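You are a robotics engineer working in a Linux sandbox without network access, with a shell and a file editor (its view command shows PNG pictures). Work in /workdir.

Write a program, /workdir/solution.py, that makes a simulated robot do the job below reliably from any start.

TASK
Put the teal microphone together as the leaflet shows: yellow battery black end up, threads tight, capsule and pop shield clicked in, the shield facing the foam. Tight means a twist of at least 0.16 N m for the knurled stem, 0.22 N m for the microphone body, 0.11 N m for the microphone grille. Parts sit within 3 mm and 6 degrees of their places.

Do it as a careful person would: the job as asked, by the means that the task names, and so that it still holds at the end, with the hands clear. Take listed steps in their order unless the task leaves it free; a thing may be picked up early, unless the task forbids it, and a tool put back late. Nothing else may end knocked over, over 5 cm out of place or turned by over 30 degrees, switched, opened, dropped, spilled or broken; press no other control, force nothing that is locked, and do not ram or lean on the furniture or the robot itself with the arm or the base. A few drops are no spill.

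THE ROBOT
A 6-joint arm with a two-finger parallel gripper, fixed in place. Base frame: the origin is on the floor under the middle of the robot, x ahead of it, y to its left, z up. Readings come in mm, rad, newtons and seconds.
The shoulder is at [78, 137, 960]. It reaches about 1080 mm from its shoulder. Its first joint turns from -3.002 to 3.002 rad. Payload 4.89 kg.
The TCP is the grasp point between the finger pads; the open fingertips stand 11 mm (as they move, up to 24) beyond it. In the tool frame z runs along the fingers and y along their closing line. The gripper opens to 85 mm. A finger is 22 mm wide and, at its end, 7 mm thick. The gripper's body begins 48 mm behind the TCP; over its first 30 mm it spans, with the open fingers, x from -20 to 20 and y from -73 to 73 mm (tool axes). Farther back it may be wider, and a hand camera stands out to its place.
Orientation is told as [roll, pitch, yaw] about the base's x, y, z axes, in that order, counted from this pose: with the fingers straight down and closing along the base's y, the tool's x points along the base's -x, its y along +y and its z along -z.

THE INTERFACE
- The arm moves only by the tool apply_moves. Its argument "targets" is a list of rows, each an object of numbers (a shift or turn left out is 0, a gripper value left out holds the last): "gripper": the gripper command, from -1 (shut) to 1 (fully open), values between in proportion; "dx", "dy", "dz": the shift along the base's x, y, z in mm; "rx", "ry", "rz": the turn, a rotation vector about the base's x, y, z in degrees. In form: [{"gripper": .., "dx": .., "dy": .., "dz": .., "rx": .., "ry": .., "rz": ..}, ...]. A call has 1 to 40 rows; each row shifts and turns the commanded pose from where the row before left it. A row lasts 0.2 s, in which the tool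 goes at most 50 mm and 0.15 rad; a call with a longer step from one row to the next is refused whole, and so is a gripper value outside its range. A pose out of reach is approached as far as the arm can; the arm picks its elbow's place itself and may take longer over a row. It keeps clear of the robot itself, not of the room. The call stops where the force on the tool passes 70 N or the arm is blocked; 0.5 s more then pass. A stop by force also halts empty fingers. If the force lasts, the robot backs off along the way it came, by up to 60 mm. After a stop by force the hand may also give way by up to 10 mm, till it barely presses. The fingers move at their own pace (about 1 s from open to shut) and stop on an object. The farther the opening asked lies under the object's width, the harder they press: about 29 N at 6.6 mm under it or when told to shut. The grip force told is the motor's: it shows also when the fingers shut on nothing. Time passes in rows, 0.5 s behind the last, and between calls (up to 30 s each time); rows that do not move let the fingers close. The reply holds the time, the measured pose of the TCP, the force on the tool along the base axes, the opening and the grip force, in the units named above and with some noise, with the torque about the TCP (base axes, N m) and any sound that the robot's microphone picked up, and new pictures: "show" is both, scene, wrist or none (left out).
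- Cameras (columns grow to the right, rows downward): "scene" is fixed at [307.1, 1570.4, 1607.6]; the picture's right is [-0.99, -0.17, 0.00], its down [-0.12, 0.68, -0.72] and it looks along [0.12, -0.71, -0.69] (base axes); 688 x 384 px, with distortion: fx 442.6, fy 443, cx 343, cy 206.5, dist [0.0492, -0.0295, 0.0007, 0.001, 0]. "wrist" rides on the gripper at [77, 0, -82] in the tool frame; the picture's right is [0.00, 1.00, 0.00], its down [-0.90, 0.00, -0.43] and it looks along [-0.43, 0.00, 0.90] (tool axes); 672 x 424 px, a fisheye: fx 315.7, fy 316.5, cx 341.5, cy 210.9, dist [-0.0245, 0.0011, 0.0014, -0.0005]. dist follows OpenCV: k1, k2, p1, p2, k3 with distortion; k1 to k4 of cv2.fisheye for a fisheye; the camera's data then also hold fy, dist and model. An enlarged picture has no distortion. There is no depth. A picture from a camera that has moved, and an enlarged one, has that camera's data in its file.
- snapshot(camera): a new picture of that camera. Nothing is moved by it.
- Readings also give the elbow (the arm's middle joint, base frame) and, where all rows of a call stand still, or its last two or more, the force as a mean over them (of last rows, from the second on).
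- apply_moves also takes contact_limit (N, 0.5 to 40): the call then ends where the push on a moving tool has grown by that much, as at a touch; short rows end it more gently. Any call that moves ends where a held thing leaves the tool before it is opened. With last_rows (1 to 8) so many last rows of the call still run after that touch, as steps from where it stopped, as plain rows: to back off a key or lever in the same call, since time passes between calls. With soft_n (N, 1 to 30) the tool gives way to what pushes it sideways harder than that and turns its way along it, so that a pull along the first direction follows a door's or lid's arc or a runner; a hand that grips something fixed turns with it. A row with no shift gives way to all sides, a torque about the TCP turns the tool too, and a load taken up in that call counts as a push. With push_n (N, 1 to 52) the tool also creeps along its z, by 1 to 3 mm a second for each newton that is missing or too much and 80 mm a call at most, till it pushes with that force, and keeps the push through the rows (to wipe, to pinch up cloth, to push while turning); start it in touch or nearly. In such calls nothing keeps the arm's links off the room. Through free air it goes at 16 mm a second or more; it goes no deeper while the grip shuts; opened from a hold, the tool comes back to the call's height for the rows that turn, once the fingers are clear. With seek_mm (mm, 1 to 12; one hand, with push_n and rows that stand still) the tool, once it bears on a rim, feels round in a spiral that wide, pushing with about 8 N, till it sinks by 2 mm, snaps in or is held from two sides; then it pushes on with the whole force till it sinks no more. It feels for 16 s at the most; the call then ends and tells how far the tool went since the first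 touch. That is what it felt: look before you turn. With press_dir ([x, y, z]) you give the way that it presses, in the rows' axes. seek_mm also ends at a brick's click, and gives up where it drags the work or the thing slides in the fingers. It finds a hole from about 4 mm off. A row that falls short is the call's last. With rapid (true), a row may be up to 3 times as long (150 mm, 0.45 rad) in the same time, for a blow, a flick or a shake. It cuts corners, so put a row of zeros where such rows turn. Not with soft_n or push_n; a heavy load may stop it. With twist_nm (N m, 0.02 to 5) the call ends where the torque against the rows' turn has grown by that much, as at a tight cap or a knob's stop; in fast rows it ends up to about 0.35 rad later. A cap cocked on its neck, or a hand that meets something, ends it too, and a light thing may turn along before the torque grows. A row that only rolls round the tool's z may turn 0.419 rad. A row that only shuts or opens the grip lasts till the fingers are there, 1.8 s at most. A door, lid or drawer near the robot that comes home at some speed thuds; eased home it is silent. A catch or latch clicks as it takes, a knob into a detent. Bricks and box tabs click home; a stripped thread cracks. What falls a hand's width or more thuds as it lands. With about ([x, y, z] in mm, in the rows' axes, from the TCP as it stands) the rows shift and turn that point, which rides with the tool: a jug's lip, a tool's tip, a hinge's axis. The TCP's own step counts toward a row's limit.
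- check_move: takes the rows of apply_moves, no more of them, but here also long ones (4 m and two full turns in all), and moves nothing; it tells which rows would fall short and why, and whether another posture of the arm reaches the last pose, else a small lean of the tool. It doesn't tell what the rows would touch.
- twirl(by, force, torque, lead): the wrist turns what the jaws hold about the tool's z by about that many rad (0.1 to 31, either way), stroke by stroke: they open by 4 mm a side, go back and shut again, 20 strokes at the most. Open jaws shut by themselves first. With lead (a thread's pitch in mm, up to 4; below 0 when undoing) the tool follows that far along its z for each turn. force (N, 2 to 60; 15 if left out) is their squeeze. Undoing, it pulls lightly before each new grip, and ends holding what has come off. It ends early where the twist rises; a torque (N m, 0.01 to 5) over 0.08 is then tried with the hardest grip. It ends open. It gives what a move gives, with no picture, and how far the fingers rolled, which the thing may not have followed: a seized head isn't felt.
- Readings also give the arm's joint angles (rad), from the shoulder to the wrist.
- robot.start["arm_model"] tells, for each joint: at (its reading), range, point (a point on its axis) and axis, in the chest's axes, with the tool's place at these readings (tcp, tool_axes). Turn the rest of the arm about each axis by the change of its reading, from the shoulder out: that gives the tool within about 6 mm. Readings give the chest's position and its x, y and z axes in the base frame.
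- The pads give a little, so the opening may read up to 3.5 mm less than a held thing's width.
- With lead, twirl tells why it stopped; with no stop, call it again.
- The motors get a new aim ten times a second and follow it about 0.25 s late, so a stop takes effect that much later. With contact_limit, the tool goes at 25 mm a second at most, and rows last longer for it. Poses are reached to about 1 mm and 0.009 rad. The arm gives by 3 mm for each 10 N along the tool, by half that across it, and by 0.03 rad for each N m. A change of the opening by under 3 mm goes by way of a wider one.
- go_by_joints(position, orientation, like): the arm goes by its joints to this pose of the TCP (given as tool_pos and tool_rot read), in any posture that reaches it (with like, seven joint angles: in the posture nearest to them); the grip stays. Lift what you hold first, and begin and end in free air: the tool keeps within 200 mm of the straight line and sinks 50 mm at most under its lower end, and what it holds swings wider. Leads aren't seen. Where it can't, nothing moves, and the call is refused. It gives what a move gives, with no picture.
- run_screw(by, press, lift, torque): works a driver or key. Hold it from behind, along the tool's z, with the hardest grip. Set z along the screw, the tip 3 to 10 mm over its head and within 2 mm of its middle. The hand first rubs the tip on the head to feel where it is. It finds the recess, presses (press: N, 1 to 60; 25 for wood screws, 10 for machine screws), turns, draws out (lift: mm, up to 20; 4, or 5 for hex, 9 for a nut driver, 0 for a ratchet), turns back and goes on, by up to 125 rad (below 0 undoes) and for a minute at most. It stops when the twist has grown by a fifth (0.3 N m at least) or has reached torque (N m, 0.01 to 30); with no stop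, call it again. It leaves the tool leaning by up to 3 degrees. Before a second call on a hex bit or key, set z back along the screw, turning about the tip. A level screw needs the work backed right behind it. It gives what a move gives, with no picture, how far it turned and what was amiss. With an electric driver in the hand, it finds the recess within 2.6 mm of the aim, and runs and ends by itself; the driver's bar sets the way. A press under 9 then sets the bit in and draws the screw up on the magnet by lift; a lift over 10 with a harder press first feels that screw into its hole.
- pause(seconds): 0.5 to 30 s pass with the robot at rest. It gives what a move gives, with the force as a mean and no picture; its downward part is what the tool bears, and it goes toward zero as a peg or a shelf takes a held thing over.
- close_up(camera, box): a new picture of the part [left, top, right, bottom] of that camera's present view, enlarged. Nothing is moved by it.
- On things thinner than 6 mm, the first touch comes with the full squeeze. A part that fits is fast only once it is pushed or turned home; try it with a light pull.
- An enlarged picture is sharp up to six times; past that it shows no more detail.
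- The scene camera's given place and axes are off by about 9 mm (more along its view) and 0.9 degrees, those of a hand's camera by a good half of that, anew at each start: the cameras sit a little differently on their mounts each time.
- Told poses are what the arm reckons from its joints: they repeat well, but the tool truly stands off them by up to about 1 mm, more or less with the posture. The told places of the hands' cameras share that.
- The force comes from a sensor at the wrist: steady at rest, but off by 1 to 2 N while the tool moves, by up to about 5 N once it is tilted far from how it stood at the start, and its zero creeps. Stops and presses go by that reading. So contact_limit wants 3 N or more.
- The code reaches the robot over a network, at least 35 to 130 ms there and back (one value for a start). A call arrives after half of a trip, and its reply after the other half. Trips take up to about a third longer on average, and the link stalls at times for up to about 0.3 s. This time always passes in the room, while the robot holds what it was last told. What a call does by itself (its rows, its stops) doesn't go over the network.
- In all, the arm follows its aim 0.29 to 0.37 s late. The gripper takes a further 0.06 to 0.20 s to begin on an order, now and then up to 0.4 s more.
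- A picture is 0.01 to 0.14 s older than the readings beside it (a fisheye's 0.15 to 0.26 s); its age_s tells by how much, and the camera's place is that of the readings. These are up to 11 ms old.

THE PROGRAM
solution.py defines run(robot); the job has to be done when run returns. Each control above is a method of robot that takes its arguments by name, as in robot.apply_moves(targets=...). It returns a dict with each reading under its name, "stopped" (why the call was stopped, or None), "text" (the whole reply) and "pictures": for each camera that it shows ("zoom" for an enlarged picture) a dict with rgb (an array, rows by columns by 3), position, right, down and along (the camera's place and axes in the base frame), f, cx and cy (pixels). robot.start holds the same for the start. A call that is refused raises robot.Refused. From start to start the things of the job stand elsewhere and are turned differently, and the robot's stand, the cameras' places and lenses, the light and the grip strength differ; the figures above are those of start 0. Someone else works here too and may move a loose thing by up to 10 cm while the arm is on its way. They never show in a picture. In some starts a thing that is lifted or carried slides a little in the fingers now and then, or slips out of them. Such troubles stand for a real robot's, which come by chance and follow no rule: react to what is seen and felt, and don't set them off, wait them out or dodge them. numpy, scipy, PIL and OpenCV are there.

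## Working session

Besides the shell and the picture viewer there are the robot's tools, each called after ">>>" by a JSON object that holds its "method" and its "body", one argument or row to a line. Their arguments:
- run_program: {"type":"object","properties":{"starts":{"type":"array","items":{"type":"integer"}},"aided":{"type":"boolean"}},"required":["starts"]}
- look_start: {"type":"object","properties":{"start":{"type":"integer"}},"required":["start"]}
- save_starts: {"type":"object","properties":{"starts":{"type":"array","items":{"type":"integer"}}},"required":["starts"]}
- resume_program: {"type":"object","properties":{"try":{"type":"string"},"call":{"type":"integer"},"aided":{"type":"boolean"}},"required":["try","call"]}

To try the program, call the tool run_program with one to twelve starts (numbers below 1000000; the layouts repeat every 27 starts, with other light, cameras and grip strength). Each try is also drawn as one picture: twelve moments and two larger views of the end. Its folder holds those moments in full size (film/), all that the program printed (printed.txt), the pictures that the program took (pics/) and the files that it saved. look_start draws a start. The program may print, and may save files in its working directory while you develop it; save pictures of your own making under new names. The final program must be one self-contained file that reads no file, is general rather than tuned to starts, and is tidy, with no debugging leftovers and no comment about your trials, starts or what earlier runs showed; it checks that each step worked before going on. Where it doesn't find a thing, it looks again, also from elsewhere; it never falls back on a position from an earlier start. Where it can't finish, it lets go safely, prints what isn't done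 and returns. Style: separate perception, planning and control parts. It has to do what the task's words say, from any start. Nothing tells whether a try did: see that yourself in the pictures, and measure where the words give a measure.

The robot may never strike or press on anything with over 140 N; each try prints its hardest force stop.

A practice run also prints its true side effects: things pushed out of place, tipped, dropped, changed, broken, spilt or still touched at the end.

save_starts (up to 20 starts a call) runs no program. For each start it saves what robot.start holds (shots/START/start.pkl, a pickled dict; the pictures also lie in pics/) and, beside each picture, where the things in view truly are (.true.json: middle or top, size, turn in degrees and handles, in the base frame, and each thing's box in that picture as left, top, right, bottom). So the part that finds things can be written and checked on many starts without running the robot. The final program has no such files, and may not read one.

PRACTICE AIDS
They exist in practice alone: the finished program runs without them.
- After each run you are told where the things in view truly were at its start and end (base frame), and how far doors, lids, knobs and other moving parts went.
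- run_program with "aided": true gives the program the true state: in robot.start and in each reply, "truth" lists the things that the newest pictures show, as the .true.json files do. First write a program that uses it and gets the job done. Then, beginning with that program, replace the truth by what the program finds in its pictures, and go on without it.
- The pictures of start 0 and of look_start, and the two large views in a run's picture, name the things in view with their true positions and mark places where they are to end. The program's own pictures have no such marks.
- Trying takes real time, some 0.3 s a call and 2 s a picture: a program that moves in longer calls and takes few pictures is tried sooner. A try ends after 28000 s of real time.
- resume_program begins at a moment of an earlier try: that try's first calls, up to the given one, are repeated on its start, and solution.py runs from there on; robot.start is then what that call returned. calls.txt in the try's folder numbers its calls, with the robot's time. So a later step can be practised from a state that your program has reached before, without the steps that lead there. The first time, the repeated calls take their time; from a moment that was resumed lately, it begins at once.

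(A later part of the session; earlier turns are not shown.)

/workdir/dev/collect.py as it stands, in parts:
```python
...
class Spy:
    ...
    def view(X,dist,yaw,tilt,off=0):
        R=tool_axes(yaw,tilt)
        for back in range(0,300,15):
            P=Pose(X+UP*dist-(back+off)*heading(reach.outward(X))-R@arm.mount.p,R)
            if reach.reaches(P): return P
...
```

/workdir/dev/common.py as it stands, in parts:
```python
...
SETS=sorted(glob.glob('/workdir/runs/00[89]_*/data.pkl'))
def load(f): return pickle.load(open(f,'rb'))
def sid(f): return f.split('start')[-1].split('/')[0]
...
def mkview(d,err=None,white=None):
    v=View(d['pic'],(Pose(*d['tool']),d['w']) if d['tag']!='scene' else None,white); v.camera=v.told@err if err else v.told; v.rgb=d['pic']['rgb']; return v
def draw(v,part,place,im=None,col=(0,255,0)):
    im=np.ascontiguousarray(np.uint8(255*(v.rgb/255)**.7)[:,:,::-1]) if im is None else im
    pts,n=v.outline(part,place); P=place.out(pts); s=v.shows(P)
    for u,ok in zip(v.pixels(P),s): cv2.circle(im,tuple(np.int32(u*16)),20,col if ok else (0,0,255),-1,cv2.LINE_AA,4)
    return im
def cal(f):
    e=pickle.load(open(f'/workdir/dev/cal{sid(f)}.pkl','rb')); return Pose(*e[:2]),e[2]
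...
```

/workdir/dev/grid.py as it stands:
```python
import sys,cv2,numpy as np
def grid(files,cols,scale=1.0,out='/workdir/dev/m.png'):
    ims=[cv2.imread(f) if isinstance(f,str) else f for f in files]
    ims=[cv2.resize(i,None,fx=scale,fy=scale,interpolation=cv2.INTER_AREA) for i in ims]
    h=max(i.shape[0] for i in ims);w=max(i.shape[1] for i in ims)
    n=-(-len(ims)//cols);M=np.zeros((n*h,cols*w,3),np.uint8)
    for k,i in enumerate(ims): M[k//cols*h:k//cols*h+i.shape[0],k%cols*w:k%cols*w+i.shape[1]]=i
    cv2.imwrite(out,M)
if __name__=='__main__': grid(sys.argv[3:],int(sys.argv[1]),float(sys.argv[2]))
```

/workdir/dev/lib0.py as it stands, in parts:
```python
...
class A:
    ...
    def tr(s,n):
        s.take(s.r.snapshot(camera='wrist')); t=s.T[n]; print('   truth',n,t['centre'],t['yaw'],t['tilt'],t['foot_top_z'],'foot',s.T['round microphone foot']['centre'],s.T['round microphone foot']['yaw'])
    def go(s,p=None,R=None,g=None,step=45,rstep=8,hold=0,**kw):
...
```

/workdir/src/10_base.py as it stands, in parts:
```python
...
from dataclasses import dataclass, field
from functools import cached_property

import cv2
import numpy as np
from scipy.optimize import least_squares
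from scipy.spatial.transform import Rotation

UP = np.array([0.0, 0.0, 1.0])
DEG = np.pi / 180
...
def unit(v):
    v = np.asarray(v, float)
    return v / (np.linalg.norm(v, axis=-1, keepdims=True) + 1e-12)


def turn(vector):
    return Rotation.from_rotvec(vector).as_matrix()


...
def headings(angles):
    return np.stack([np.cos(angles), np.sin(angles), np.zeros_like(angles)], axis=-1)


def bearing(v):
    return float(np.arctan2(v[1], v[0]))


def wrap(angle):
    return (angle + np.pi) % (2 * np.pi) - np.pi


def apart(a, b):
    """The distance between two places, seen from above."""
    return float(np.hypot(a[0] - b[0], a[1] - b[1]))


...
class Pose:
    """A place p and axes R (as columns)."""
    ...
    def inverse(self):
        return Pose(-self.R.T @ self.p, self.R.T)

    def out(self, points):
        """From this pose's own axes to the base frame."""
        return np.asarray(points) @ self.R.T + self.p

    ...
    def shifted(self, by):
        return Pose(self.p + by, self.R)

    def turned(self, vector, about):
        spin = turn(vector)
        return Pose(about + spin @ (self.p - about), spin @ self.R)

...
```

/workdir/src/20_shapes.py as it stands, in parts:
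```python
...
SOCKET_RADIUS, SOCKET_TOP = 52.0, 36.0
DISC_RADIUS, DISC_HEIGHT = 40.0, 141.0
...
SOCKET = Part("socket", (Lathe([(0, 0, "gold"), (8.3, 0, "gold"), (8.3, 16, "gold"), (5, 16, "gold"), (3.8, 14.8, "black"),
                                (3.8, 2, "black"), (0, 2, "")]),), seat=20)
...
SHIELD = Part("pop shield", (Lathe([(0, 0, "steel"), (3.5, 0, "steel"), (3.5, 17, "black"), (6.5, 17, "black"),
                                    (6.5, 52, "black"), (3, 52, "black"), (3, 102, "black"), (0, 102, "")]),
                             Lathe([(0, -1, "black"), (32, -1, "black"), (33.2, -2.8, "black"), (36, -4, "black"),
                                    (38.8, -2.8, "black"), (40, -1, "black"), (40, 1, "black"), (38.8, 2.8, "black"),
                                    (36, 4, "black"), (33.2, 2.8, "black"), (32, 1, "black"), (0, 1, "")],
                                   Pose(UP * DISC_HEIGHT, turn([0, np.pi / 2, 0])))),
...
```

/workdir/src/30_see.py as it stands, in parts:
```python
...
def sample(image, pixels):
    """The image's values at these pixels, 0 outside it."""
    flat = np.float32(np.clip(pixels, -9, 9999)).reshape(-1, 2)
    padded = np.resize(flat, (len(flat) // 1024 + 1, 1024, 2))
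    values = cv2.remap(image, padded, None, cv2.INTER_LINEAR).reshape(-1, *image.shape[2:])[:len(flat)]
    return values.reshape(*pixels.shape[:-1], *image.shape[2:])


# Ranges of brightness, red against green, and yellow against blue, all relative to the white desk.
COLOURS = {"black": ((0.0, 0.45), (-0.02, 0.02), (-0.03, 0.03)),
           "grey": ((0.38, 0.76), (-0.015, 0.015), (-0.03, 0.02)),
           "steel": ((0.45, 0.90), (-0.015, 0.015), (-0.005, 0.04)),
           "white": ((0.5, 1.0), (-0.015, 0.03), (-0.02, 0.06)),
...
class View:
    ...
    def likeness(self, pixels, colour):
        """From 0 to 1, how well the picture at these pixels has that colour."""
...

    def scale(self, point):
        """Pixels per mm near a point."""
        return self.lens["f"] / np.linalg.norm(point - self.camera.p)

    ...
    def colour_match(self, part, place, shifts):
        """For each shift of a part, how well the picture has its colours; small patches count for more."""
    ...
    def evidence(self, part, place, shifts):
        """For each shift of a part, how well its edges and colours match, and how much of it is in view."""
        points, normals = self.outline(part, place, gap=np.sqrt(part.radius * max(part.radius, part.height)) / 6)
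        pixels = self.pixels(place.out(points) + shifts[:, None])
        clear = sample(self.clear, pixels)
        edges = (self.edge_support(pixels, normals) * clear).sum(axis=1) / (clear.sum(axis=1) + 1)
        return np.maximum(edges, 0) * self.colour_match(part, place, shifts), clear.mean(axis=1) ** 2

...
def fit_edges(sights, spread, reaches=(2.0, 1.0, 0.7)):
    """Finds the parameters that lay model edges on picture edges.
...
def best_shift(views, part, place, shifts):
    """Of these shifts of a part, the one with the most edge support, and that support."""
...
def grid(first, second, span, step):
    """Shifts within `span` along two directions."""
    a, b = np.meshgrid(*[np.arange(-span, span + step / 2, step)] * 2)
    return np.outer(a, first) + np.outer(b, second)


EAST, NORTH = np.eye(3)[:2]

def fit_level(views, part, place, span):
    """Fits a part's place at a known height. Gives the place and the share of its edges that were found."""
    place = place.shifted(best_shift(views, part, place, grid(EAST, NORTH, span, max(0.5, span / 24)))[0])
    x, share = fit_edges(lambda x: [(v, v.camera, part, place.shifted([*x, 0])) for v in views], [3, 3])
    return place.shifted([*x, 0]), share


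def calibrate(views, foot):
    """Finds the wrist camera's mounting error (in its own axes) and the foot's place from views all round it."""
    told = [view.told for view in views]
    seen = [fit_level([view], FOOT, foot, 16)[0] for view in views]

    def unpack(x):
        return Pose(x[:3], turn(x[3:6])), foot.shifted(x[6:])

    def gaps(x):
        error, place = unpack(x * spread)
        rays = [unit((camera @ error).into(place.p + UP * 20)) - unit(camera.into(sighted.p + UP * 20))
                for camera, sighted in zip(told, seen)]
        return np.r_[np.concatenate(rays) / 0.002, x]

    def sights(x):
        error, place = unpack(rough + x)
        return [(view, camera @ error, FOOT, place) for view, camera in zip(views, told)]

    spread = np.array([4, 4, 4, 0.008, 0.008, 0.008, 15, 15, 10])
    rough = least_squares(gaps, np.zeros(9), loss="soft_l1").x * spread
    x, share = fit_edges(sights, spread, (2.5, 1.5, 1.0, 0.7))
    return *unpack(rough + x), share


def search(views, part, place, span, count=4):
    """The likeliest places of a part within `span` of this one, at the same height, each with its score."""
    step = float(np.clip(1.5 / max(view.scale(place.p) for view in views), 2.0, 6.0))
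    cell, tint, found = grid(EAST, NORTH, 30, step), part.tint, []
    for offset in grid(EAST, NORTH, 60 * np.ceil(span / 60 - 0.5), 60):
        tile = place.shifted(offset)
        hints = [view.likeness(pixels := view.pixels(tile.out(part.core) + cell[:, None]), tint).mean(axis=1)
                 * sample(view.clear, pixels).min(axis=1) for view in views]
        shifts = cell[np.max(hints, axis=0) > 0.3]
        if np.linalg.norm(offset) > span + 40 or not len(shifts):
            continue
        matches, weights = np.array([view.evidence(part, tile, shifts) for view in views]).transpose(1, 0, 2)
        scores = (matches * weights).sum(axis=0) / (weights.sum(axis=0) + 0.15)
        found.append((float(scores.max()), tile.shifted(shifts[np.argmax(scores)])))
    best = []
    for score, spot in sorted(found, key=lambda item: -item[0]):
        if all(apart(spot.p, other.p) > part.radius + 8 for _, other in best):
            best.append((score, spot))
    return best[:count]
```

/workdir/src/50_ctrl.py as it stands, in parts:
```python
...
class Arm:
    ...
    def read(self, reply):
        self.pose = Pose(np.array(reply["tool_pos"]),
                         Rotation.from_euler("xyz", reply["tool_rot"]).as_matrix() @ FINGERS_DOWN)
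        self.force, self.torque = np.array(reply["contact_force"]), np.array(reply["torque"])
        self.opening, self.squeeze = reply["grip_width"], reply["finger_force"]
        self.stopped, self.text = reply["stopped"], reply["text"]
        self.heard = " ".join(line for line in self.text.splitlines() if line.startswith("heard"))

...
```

View /workdir/dev/m.png

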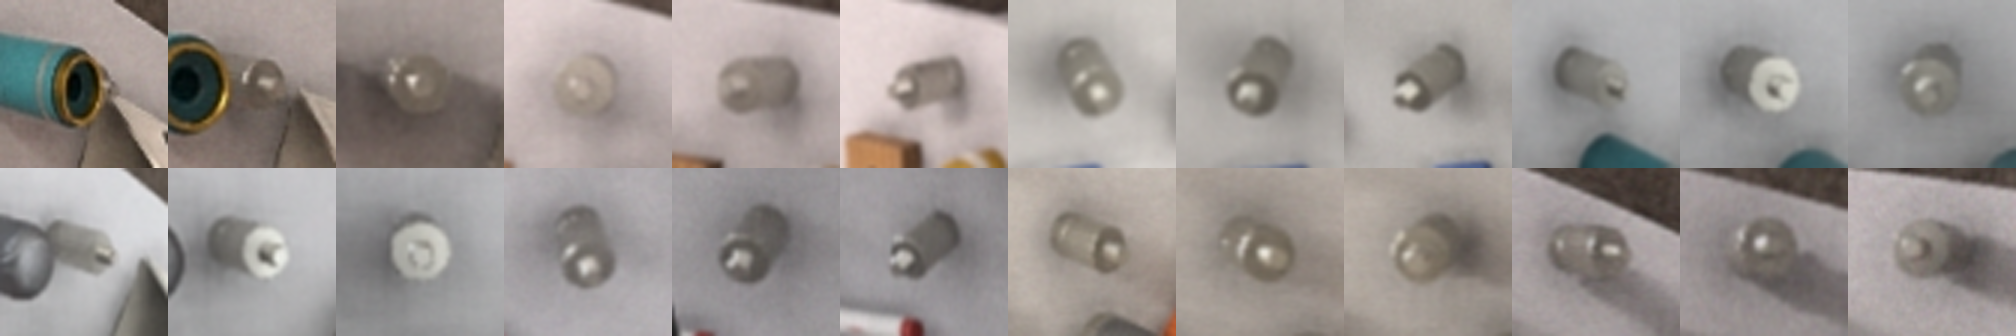

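```bash
cd /workdir; python3 - <<'E'
s=open('src/30_see.py').read()
s=s.replace('"steel": ((0.45, 0.90), (-0.015, 0.015), (-0.005, 0.04))','"steel": ((0.4, 1.6), (-0.015, 0.015), (0.005, 0.04))')
s+='''def relief(view, partner, desk):
    """Points on whatever stands on the desk, by stereo between two wide views a short way apart."""
    eye, step = view.camera.p, 2.0
    shifts = grid(EAST, NORTH, 460, step)
    floor = (np.r_[eye[:2], desk] + shifts).reshape(*[round(len(shifts) ** 0.5)] * 2, 3).astype(np.float32)

    def mean(image):
        return cv2.GaussianBlur(image, (0, 0), 2.2)

    def detail(source, points):
        pixels = source.pixels(points)
        tone = np.sqrt(sample(source.colour, pixels) + 0.03)
        return tone - mean(tone), mean(sample(source.clear, pixels) * (pixels > 0).all(axis=-1)
                                       * (pixels < source.size - 1).all(axis=-1)) > 0.97

    pattern, usable = detail(view, floor)
    power = mean((pattern ** 2).sum(axis=2))
    parallax = apart(eye, partner.camera.p) / step
    nearness = np.arange(0.92, 3.6, 1 / parallax)
    costs = np.ones((len(nearness), *power.shape), np.float32)
    for cost, factor in zip(costs, nearness):
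        other, shown = detail(partner, eye + (floor - eye) / factor)
        cost[shown] = (mean(((pattern - other) ** 2).sum(axis=2)) / (power + mean((other ** 2).sum(axis=2)) + 1e-4))[shown]
    best = np.clip(costs.argmin(axis=0), 1, len(costs) - 2)
    low, middle, high = (np.take_along_axis(costs, best[None] + i, axis=0)[0] for i in (-1, 0, 1))
    for i in range(-2, 3):
        np.put_along_axis(costs, np.clip(best[None] + i, 0, len(costs) - 1), 1, axis=0)
    sure = usable & (power > 3e-4) & (middle < 0.15) & (costs.min(axis=0) > 2 * middle + 0.08) & (middle <= low)
    factor = nearness[best] + np.clip((low - high) / (2 * (low - 2 * middle + high) + 1e-6), -0.5, 0.5) / parallax
    points = (eye + (floor - eye) / factor[..., None])[sure]
    points = points[points[:, 2] > desk + 10]
    crowd = cKDTree(points).query_ball_point(points, 9.0, return_length=True)
    return points[crowd > 14 * factor[sure][0] * 0 + 14]


'''
open('src/30_see.py','w').write(s)
s=open('src/10_base.py').read()
s=s.replace('from scipy.spatial.transform','from scipy.spatial import cKDTree\nfrom scipy.spatial.transform')
open('src/10_base.py','w').write(s)
E
cat > dev/t_rel.py <<'E'
from common import *
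ims=[]
for f in SETS[int(sys.argv[1]):int(sys.argv[2])]:
    D,st=load(f); err,fp=cal(f); S=[d for d in D if d['tag']=='survey']; w=mkview(S[2]).white; V=[mkview(d,err,w) for d in S]; t=time.time()
    P=np.vstack([relief(V[i],V[i+1],fp[2]) for i in (0,2,4)]); print(sid(f),len(P),time.time()-t)
    im=np.full((900,1000,3),255,np.uint8); uv=lambda p:(int(p[0]+50),int(1150-p[1]))
    P=P[np.argsort(P[:,2])]; col=cv2.applyColorMap(np.uint8(np.clip((P[:,2]-760)/300*255,0,255))[:,None],cv2.COLORMAP_TURBO)[:,0]
    for p,c in zip(P,col): cv2.circle(im,uv(p),2,c.tolist(),-1)
    for n,t in S[-1]['truth'].items():
        c=np.array(t['centre']); b=Pose(c,turn(UP*t['yaw']*DEG)).out(np.array([[1,1,0],[1,-1,0],[-1,-1,0],[-1,1,0]])*t['size']/2)
        cv2.polylines(im,[np.int32([uv(x) for x in b])],True,(0,0,0),1); cv2.putText(im,'%s %d'%(n[-7:],t['foot_top_z'][1]-760),uv(c),0,.45,(0,0,200))
    ims.append(im)
montage(ims,2,1)
E
cd dev; python3 t_rel.py 0 2
```

```text
1 49123 11.367959260940552Traceback (most recent call last):
  File "/workdir/dev/t_rel.py", line 10, in <module>
    c=np.array(t['centre']); b=Pose(c,turn(UP*t['yaw']*DEG)).out(np.array([[1,1,0],[1,-1,0],[-1,-1,0],[-1,1,0]])*t['size']/2)
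                                              ~^^^^^^^
KeyError: 'yaw'
```

View /workdir/dev/m.png

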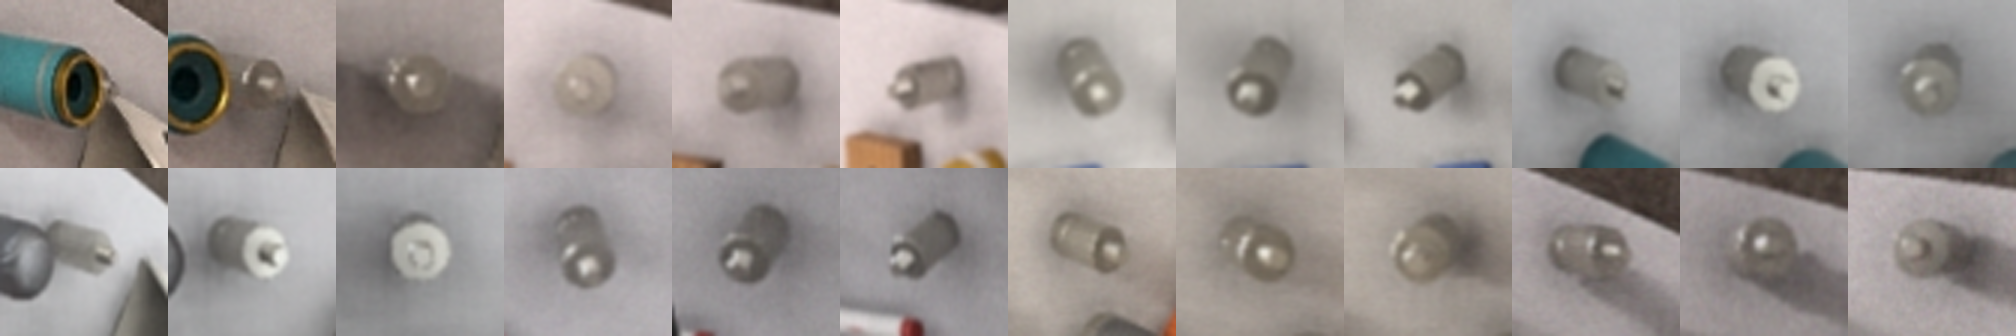

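```bash
cd /workdir/dev; sed -i "s/        c=np.array(t\['centre'\]); b=/        if 'yaw' not in t: continue\n        c=np.array(t['centre']); b=/" t_rel.py; python3 t_rel.py 0 2
```

```text
1 49123 11.219846963882446
11 23653 9.294198751449585
```

View /workdir/dev/m.png

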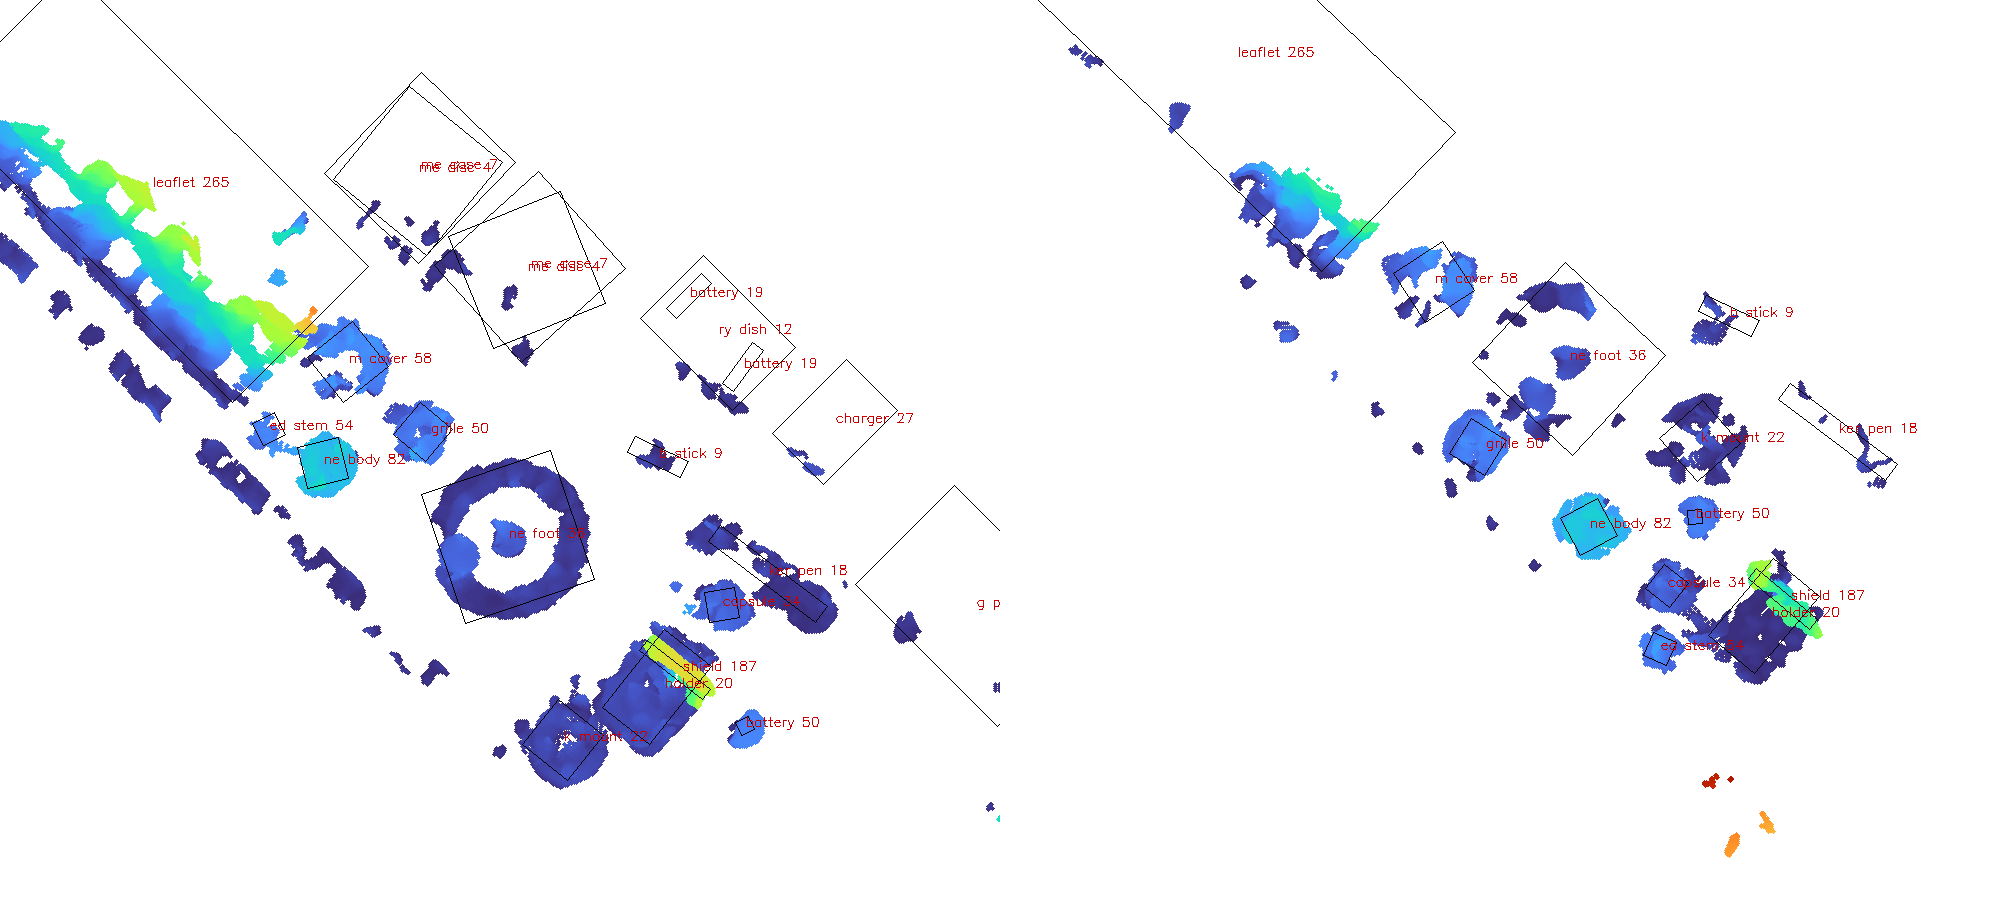

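```bash
cd /workdir; python3 - <<'E'
s=open('src/30_see.py').read()
s=s[:s.index('def relief(')]+'''def relief(view, partner, desk):
    """Points on the edges of whatever stands on the desk, by stereo between two wide views a short way apart."""
    window = grid(*np.eye(2), 3.6, 1.8)
    usable = [cv2.erode(v.clear, np.ones((11, 11)), borderValue=0) for v in (view, partner)]
    marked = (np.linalg.norm(view.slopes, axis=2) > 1.5 * view.floor) & (usable[0] > 0)
    pixels = 2.0 * np.argwhere(marked[::2, ::2])[:, ::-1]
    rays = view.rays(pixels)

    def patches(source, middles):
        tone = np.sqrt(sample(source.colour, middles[:, None] + window) + 0.03)
        return (tone - tone.mean(axis=1, keepdims=True)).reshape(len(middles), -1)

    pattern = patches(view, pixels)
    step = 0.7 / (view.lens["f"] * np.linalg.norm(view.camera.p - partner.camera.p))
    nearness = np.arange(1 / 1800, 1 / 120, step)
    costs = np.empty((len(nearness), len(pixels)))
    for cost, value in zip(costs, nearness):
        there = partner.pixels(view.camera.p + rays / value)
        other = patches(partner, there)
        cost[:] = ((pattern - other) ** 2).sum(axis=1) / (pattern ** 2 + other ** 2 + 1e-5).sum(axis=1)
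        cost[sample(usable[1], there) < 1] = 1
    best = np.clip(costs.argmin(axis=0), 1, len(costs) - 2)
    low, middle, high = (costs[best + i, np.arange(len(best))] for i in (-1, 0, 1))
    rival = np.where(np.abs(np.arange(len(costs))[:, None] - best) > 4, costs, 1).min(axis=0)
    sure = (middle < 0.15) & (rival > 1.5 * middle + 0.06) & (np.maximum(low, high) < 1)
    between = np.clip((low - high) / (2 * (low - 2 * middle + high) + 1e-6), -0.5, 0.5)
    points = (view.camera.p + rays / (nearness[best] + between * step)[:, None])[sure]
    return points[points[:, 2] > desk + 12]


def solid_points(points, views):
    """Drops the points that stand alone or through which some view sees the bare desk."""
    for view in views:
        pixels = view.pixels(points)
        busy = cv2.dilate(np.linalg.norm(view.slopes, axis=2), np.ones((5, 5)))
        bare = (sample(busy, pixels) < view.floor) & (view.likeness(pixels, "desk") > 0.7)
        points = points[~(bare & (sample(view.clear, pixels) > 0))]
    return points[cKDTree(points).query_ball_point(points, 10.0, return_length=True) >= 8]


'''
s=s.replace('''    def scale(self, point):''','''    def rays(self, pixels):
        """The directions in which these pixels of a fisheye picture look."""
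        flat = (pixels - [self.lens["cx"], self.lens["cy"]]) / [self.lens["f"], self.lens["fy"]]
        angles = np.linspace(0, 1.6, 200)
        angle = np.interp(np.linalg.norm(flat, axis=1), angles * np.polyval([*self.lens["dist"][3::-1], 1], angles ** 2), angles)
        return np.c_[unit(flat) * np.sin(angle)[:, None], np.cos(angle)] @ self.camera.R.T

    def scale(self, point):''')
s=s.replace('''COLOURS = {"black"''','''COLOURS = {"desk": ((0.65, 1.15), (-0.004, 0.004), (-0.004, 0.004)),
           "black"''')
open('src/30_see.py','w').write(s)
E
cd dev; sed -i 's/P=np.vstack(\[relief(V\[i\],V\[i+1\],fp\[2\]) for i in (0,2,4)\]);/P=solid_points(np.vstack([relief(V[i],V[i^1],fp[2]) for i in range(6)]),V);/; s/montage(ims,2,1)/montage(ims,2,.8)/' t_rel.py;  python3 t_rel.py 0 4
```

```text
1 14869 15.75591492652893
11 6581 8.717690706253052
0 17319 20.27346444129944
13 13115 14.136063814163208
```

View /workdir/dev/m.png

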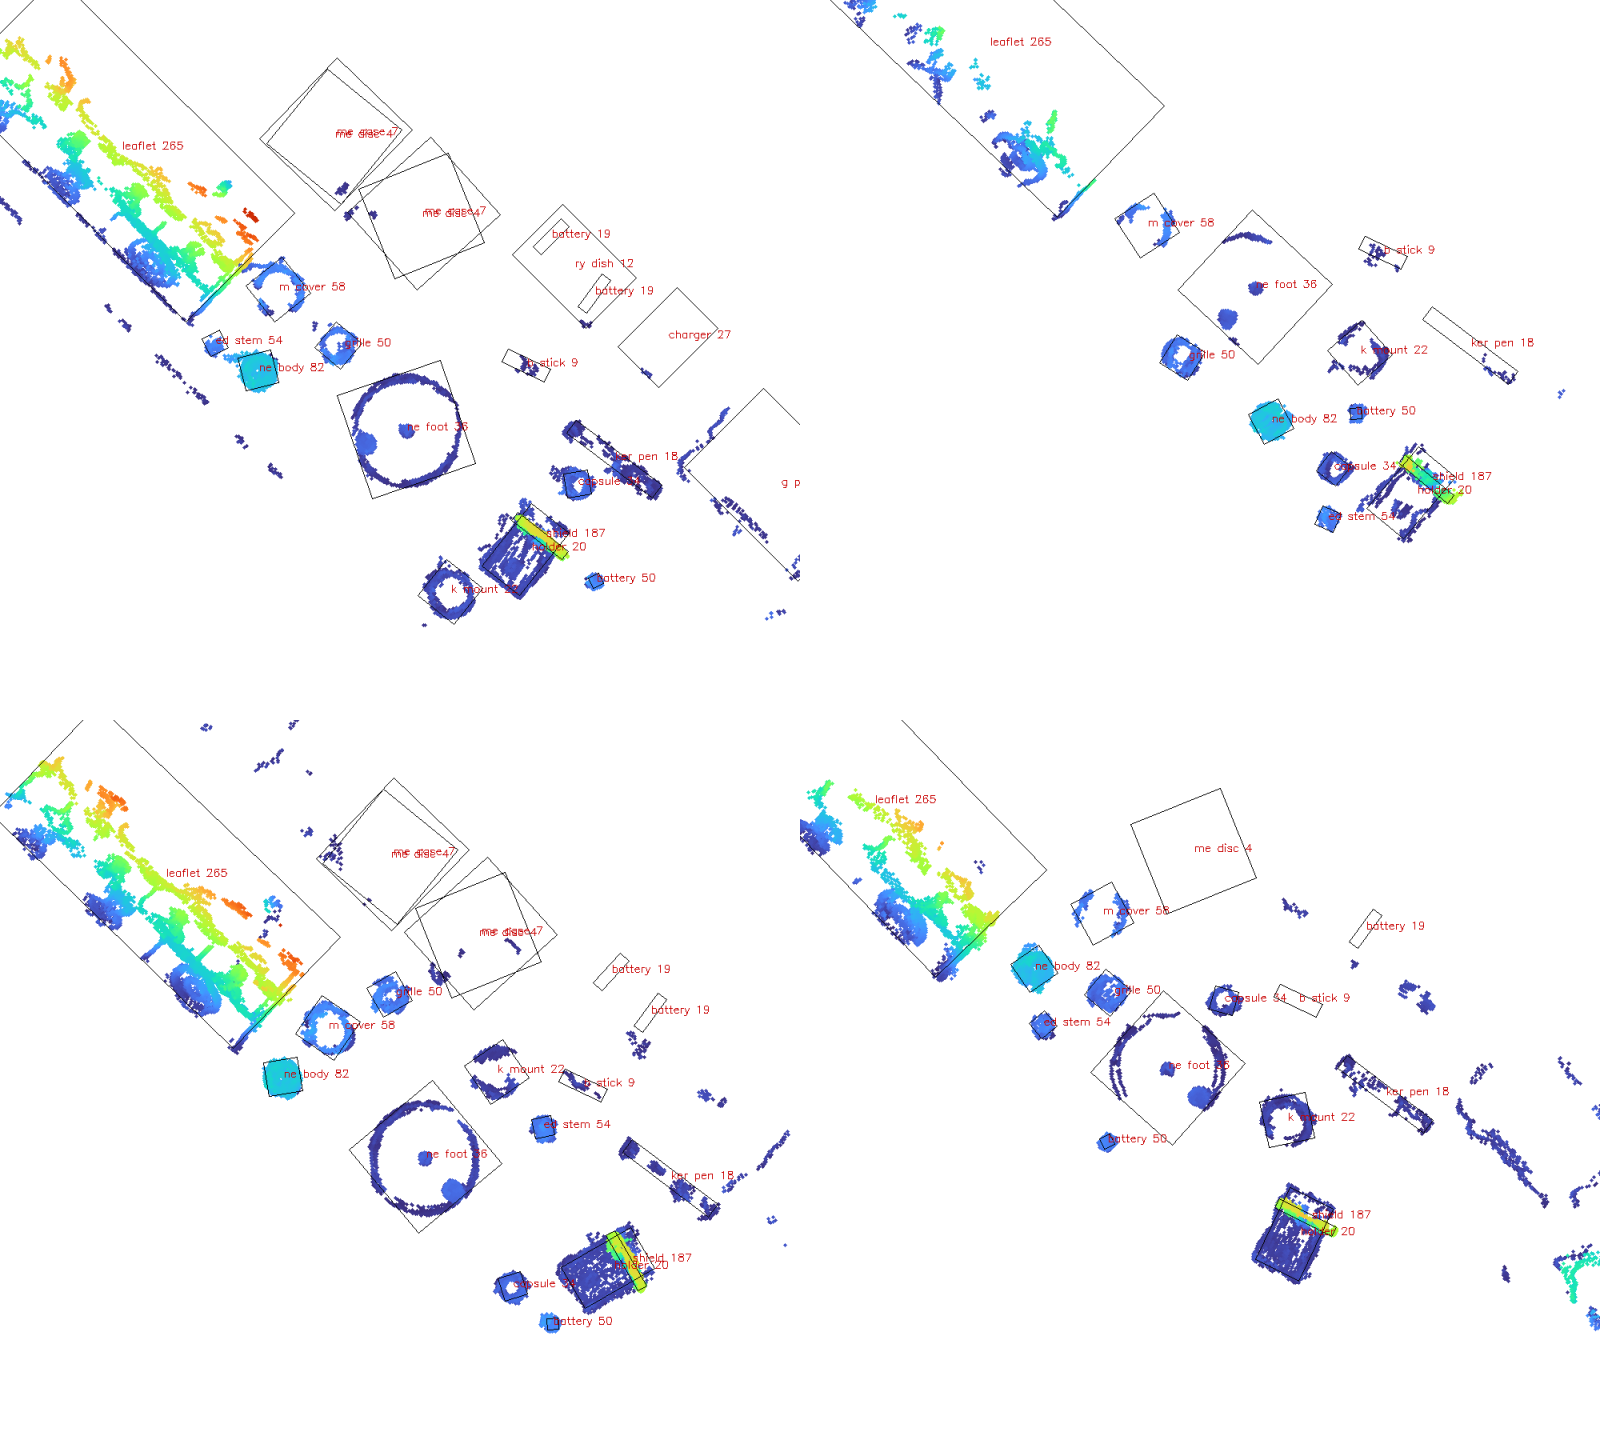

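```bash
cd /workdir; python3 - <<'E'
s=open('src/30_see.py').read()
a=s.index('def search('); b=s.index('def relief(')
s=s[:a]+'''def search(views, part, stances, span, count=4):
    """The likeliest places of a part, each with its score: one of the stances, shifted by up to `span`."""
    step = float(np.clip(1.5 / max(view.scale(stances[0].p) for view in views), 2.0, 6.0))
    cell, found = grid(EAST, NORTH, 30, step), []
    for offset, stance in product(grid(EAST, NORTH, 60 * np.ceil(span / 60 - 0.5), 60), stances):
        if np.linalg.norm(offset) > span + 40:
            continue
        tile, hint = stance.shifted(offset), 0.0
        for view in views:
            pixels = view.pixels(tile.out(part.core) + cell[:, None])
            hint = np.maximum(hint, view.likeness(pixels, part.tint).mean(axis=1) * sample(view.clear, pixels).min(axis=1))
        shifts = cell[hint > 0.3]
        if len(shifts):
            matches, weights = np.array([view.evidence(part, tile, shifts) for view in views]).transpose(1, 0, 2)
            scores = (matches * weights).sum(axis=0) / (weights.sum(axis=0) + 0.15)
            found.append((float(scores.max()), tile.shifted(shifts[np.argmax(scores)])))
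    best = []
    for score, place in sorted(found, key=lambda item: -item[0]):
        if all(apart(place.out(part.middle), other.out(part.middle)) > part.radius + 8 for _, other in best):
            best.append((score, place))
    return best[:count]


'''+s[b:]
a=s.index('def fit_level('); b=s.index('def calibrate(')
s=s[:a]+'''def fit_pose(views, part, place, shifts, turns=(), pivot=None, reaches=(2.0, 1.0, 0.7)):
    """Fits a part's pose to the edges in the views; gives the pose and the share of edges found in place.

    It may shift along the rows of `shifts` and turn about those of `turns`, by about their length.
    """
    freedom = np.array([np.r_[shift, 0, 0, 0] for shift in shifts] + [np.r_[0, 0, 0, spin] for spin in turns])
    pivot = place.out(part.middle) if pivot is None else pivot

    def moved(x):
        change = x @ freedom
        return place.turned(change[3:], pivot).shifted(change[:3])

    x, share = fit_edges(lambda x: [(v, v.camera, part, moved(x)) for v in views], np.ones(len(freedom)), reaches)
    return moved(x), share


def fit_level(views, part, place, span):
    """Fits a part's place at a known height, within `span` of the given one."""
    place = place.shifted(best_shift(views, part, place, grid(EAST, NORTH, span, max(0.5, span / 24)))[0])
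    return fit_pose(views, part, place, [3 * EAST, 3 * NORTH])


def fit_shield(views, place):
    """Fits the pop shield as it stands, leaning a little, in its holder."""
    disc = place.out(UP * DISC_HEIGHT)
    place = place.shifted(best_shift(views, SHIELD, place, grid(EAST, NORTH, 8, 1))[0])
    return fit_pose(views, SHIELD, place, [4 * EAST, 4 * NORTH, UP], [0.04 * EAST, 0.04 * NORTH, 0.2 * UP], disc,
                    (6, 4, 3, 2, 1, 0.7))


def fit_held(view, part, place):
    """Fits a part between the fingers, where it may have slid or pivoted."""
    tool = view.hand[0]
    x, y, z = tool.R.T
    tries = []
    for pitch in (0, -0.06, 0.06, -0.14, 0.14):
        pitched = place.turned(pitch * y, tool.p)
        shift, support = best_shift([view], part, pitched, grid(x, z, 12, 1))
        tries.append((support - 0.2 * abs(pitch), pitched.shifted(shift)))
    turns = [0.05 * y, 0.008 * x, 0.008 * z]
    fits = [fit_pose([view], part, guess, [3 * x, 3 * z, 0.4 * y], turns, tool.p, (3, 2, 1, 0.7, 0.5))
            for guess in (place, max(tries, key=lambda item: item[0])[1])]
    return max(fits, key=lambda fit: fit[1])


def find_socket(views, foot):
    """The place of the brass socket on the foot, and the share of its edges that were found."""
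    middle = Pose(foot.p + UP * SOCKET.seat)
    shifts = SOCKET_RADIUS * headings(np.arange(0, 360, 1.5) * DEG)
    scores = sum(view.colour_match(SOCKET, middle, shifts) for view in views)
    return fit_level(views, SOCKET, middle.shifted(shifts[np.argmax(scores)]), 5)


'''+s[b:]
open('src/30_see.py','w').write(s)
s=open('src/10_base.py').read()
s=s.replace('from functools import cached_property\n','from functools import cached_property\nfrom itertools import product\n')
open('src/10_base.py','w').write(s)
E
cat > dev/t_sh2.py <<'E'
from common import *
ims=[]
for f in SETS[int(sys.argv[1])::2]:
    D,st=load(f); err,fp=cal(f); S=[d for d in D if d['tag']=='survey']; w=mkview(S[2]).white; V=[mkview(d,err,w) for d in S[::2]]; t0=time.time()
    c=search(V,SHIELD,[Pose(fp+UP*4.5,turn(UP*y*DEG)) for y in range(0,180,20)],430,2); t=S[-1]['truth']['pop shield']; t1=time.time()-t0
    e=lambda p,t:((p.out(SHIELD.middle)-t['centre']).round(1),round(wrap(2*(bearing(p.R[:,0])-t['yaw']*DEG))/2/DEG,1),round(p.lean/DEG,1),t['tilt'])
    p,sh=fit_shield(V,c[0][1]); print(sid(f),[round(x[0],2) for x in c],e(c[0][1],t),e(p,t),round(sh,2),round(t1))
    C=[mkview(d,err,w) for d in D if d['tag']=='calib']; so,sh=find_socket(C,Pose(fp)); print('  socket',round(apart(so.p,fp),1),round(bearing(so.p-fp)/DEG,1),S[-1]['truth']['round microphone foot']['yaw'],round(sh,2))
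    for tag in('hover','near','grip','held'):
        d=[d for d in D if d['tag']==tag+' pop shield'][-1]; v=mkview(d,err,w); tool=Pose(*d['tool'])
        if tag in('hover','near'): p,sh=fit_shield([v],p); held=None
        else:
            p,sh=fit_held(v,SHIELD,tool@held if held else p); held=tool.inverse()@p
        print('  ',tag,e(p,d['truth']['pop shield']),round(sh,2),round(p.p[2],1))
        if tag in('near','held'): ims.append(draw(v,SHIELD,p))
montage(ims[:6],3,.95,out='/workdir/dev/m%s.png'%('' if sys.argv[1]=='0' else '2'))
E
cd dev; export OMP_NUM_THREADS=1 OPENBLAS_NUM_THREADS=1; (python3 t_sh2.py 0 > o0.txt &  python3 t_sh2.py 1 > o1.txt; wait); cat o0.txt o1.txt
```

```text
1 [0.23, 0.19] (array([-2.2, -1.3,  0.8]), 8.0, 0.0, 3) (array([-1.1, -0.4, -0.6]), 6.0, 1.1, 3) 0.55 39
  socket 52.4 -160.5 -161.0 0.63
   hover (array([ 3.2,  1.9, -0.5]), 6.1, 1.1, 3) 0.39 764.1
   near (array([-4.1,  8.7,  0.1]), 6.0, 1.3, 3) 0.38 764.6
   grip (array([-4.3,  8.6,  0.8]), 5.5, 1.5, 2) 0.3 765.4
   held (array([-13.9,  15.8,  -5.2]), 5.2, 4.0, 2) 0.35 816.5
0 [0.28, 0.2] (array([ 1.1,  0.3, -0. ]), 10.0, 0.0, 3) (array([0.8, 0.3, 1.4]), 7.4, 1.0, 3) 0.45 42
  socket 52.3 -49.6 -50.0 0.63
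   hover (array([5.3, 0.3, 0.9]), 7.0, 2.2, 3) 0.48 765.5
   near (array([ 4.4, -1.4,  0.4]), 5.9, 1.6, 3) 0.36 765.0
   grip (array([ 2.8, -1.1, -0.4]), 5.3, 1.9, 2) 0.3 764.1
   held (array([-0.5,  5.4, -7.3]), 5.6, 2.8, 2) 0.36 814.3
2 [0.21, 0.11] (array([-1.8,  0.1, -0.6]), 10.0, 0.0, 3) (array([-1.2, -1. , -1.5]), 9.8, 0.9, 3) 0.51 44
  socket 53.6 153.5 158.0 0.38
   hover (array([ 2. ,  2.8, -1.5]), 6.9, 1.6, 3) 0.36 763.0
   near (array([-0.1,  2.1, -2.1]), 9.0, 2.8, 3) 0.43 762.5
   grip (array([-0.6,  1.8, -2.9]), 8.9, 2.2, 2) 0.41 761.7
   held (array([-1.3,  2.8, -3.4]), 9.2, 2.2, 2) 0.41 818.2
6 [0.25, 0.1] (array([-2.9,  2.4,  0. ]), 3.0, 0.0, 3) (array([-1.7,  0.5,  2.7]), 1.1, 0.6, 3) 0.62 39
  socket 52.1 26.8 27.0 0.58
   hover (array([-0.5,  0.6,  1.7]), 0.2, 1.9, 3) 0.82 766.2
   near (array([-0.7,  0.8, -0.2]), -0.2, 3.3, 3) 0.81 764.5
   grip (array([ 2.9, -1.8, -3.9]), 0.1, 2.8, 2) 0.73 760.7
   held (array([ 2.2, -1.2, -5.3]), 0.2, 3.6, 2) 0.77 815.4
11 [0.22, 0.15] (array([0.5, 1.1, 0.3]), -10.0, 0.0, 3) (array([ 0.4,  1.1, -0.7]), -5.2, 2.3, 3) 0.51 36
  socket 52.3 -133.1 -133.0 0.63
   hover (array([ 0.5,  1.9, -1.1]), -6.7, 2.3, 3) 0.32 763.4
   near (array([ 0.3,  1.8, -2.1]), -6.5, 2.6, 3) 0.38 762.5
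   grip (array([ 0.7,  1.6, -1.5]), -6.7, 2.7, 2) 0.32 763.1
   held (array([ 1.3,  1.3, -3.8]), -6.7, 2.3, 2) 0.3 812.7
13 [0.26, 0.15] (array([-1.5,  0.9, -1.2]), -3.0, 0.0, 3) (array([ 0.8, -0.4, -2.2]), 0.9, 1.7, 3) 0.63 42
  socket 52.3 -41.5 -42.0 0.63
   hover (array([ 0.1,  0.5, -3.6]), 0.6, 1.6, 3) 0.82 761.0
   near (array([-2.1,  1.1, -4.8]), 0.6, 2.1, 3) 0.75 759.8
   grip (array([-3.4,  1.1, -8.6]), -0.8, 3.1, 2) 0.62 756.0
   held (array([-2.8,  0.9, -7.1]), -0.3, 2.0, 2) 0.71 814.5
4 [0.32, 0.14] (array([ 0.2,  0. , -0.3]), -3.0, 0.0, 3) (array([ 0.2, -1.9, -0.4]), 0.2, 2.5, 3) 0.52 35
  socket 52.1 32.6 33.0 0.64
   hover (array([-0.5,  0.2, -1.9]), -0.0, 1.7, 3) 0.82 762.7
   near (array([-1. ,  2.1, -2.9]), 0.3, 2.6, 3) 0.81 761.7
   grip (array([-1.2,  2. , -5.4]), 0.1, 1.6, 2) 0.77 759.1
   held (array([-0.9,  2.2, -2.7]), -0.1, 1.5, 2) 0.62 817.9
9 [0.18, 0.15] (array([189.9, 178. ,   0.2]), -75.0, 0.0, 3) (array([192.1, 178.6,   0.2]), -65.2, 0.6, 3) 0.28 38
  socket 52.1 45.7 46.0 0.67
   hover (array([184.1, 170.6,   0.2]), -65.2, 0.6, 3) 0.0 764.8
   near (array([184.2, 168. ,   0.2]), -66.2, 1.5, 3) 0.23 764.7
   grip (array([178.4, 170.1, -19.7]), -66.1, 4.2, 2) 0.25 745.0
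   held (array([165.5, 173.6, -47.1]), -65.5, 11.2, 2) 0.26 776.1
```

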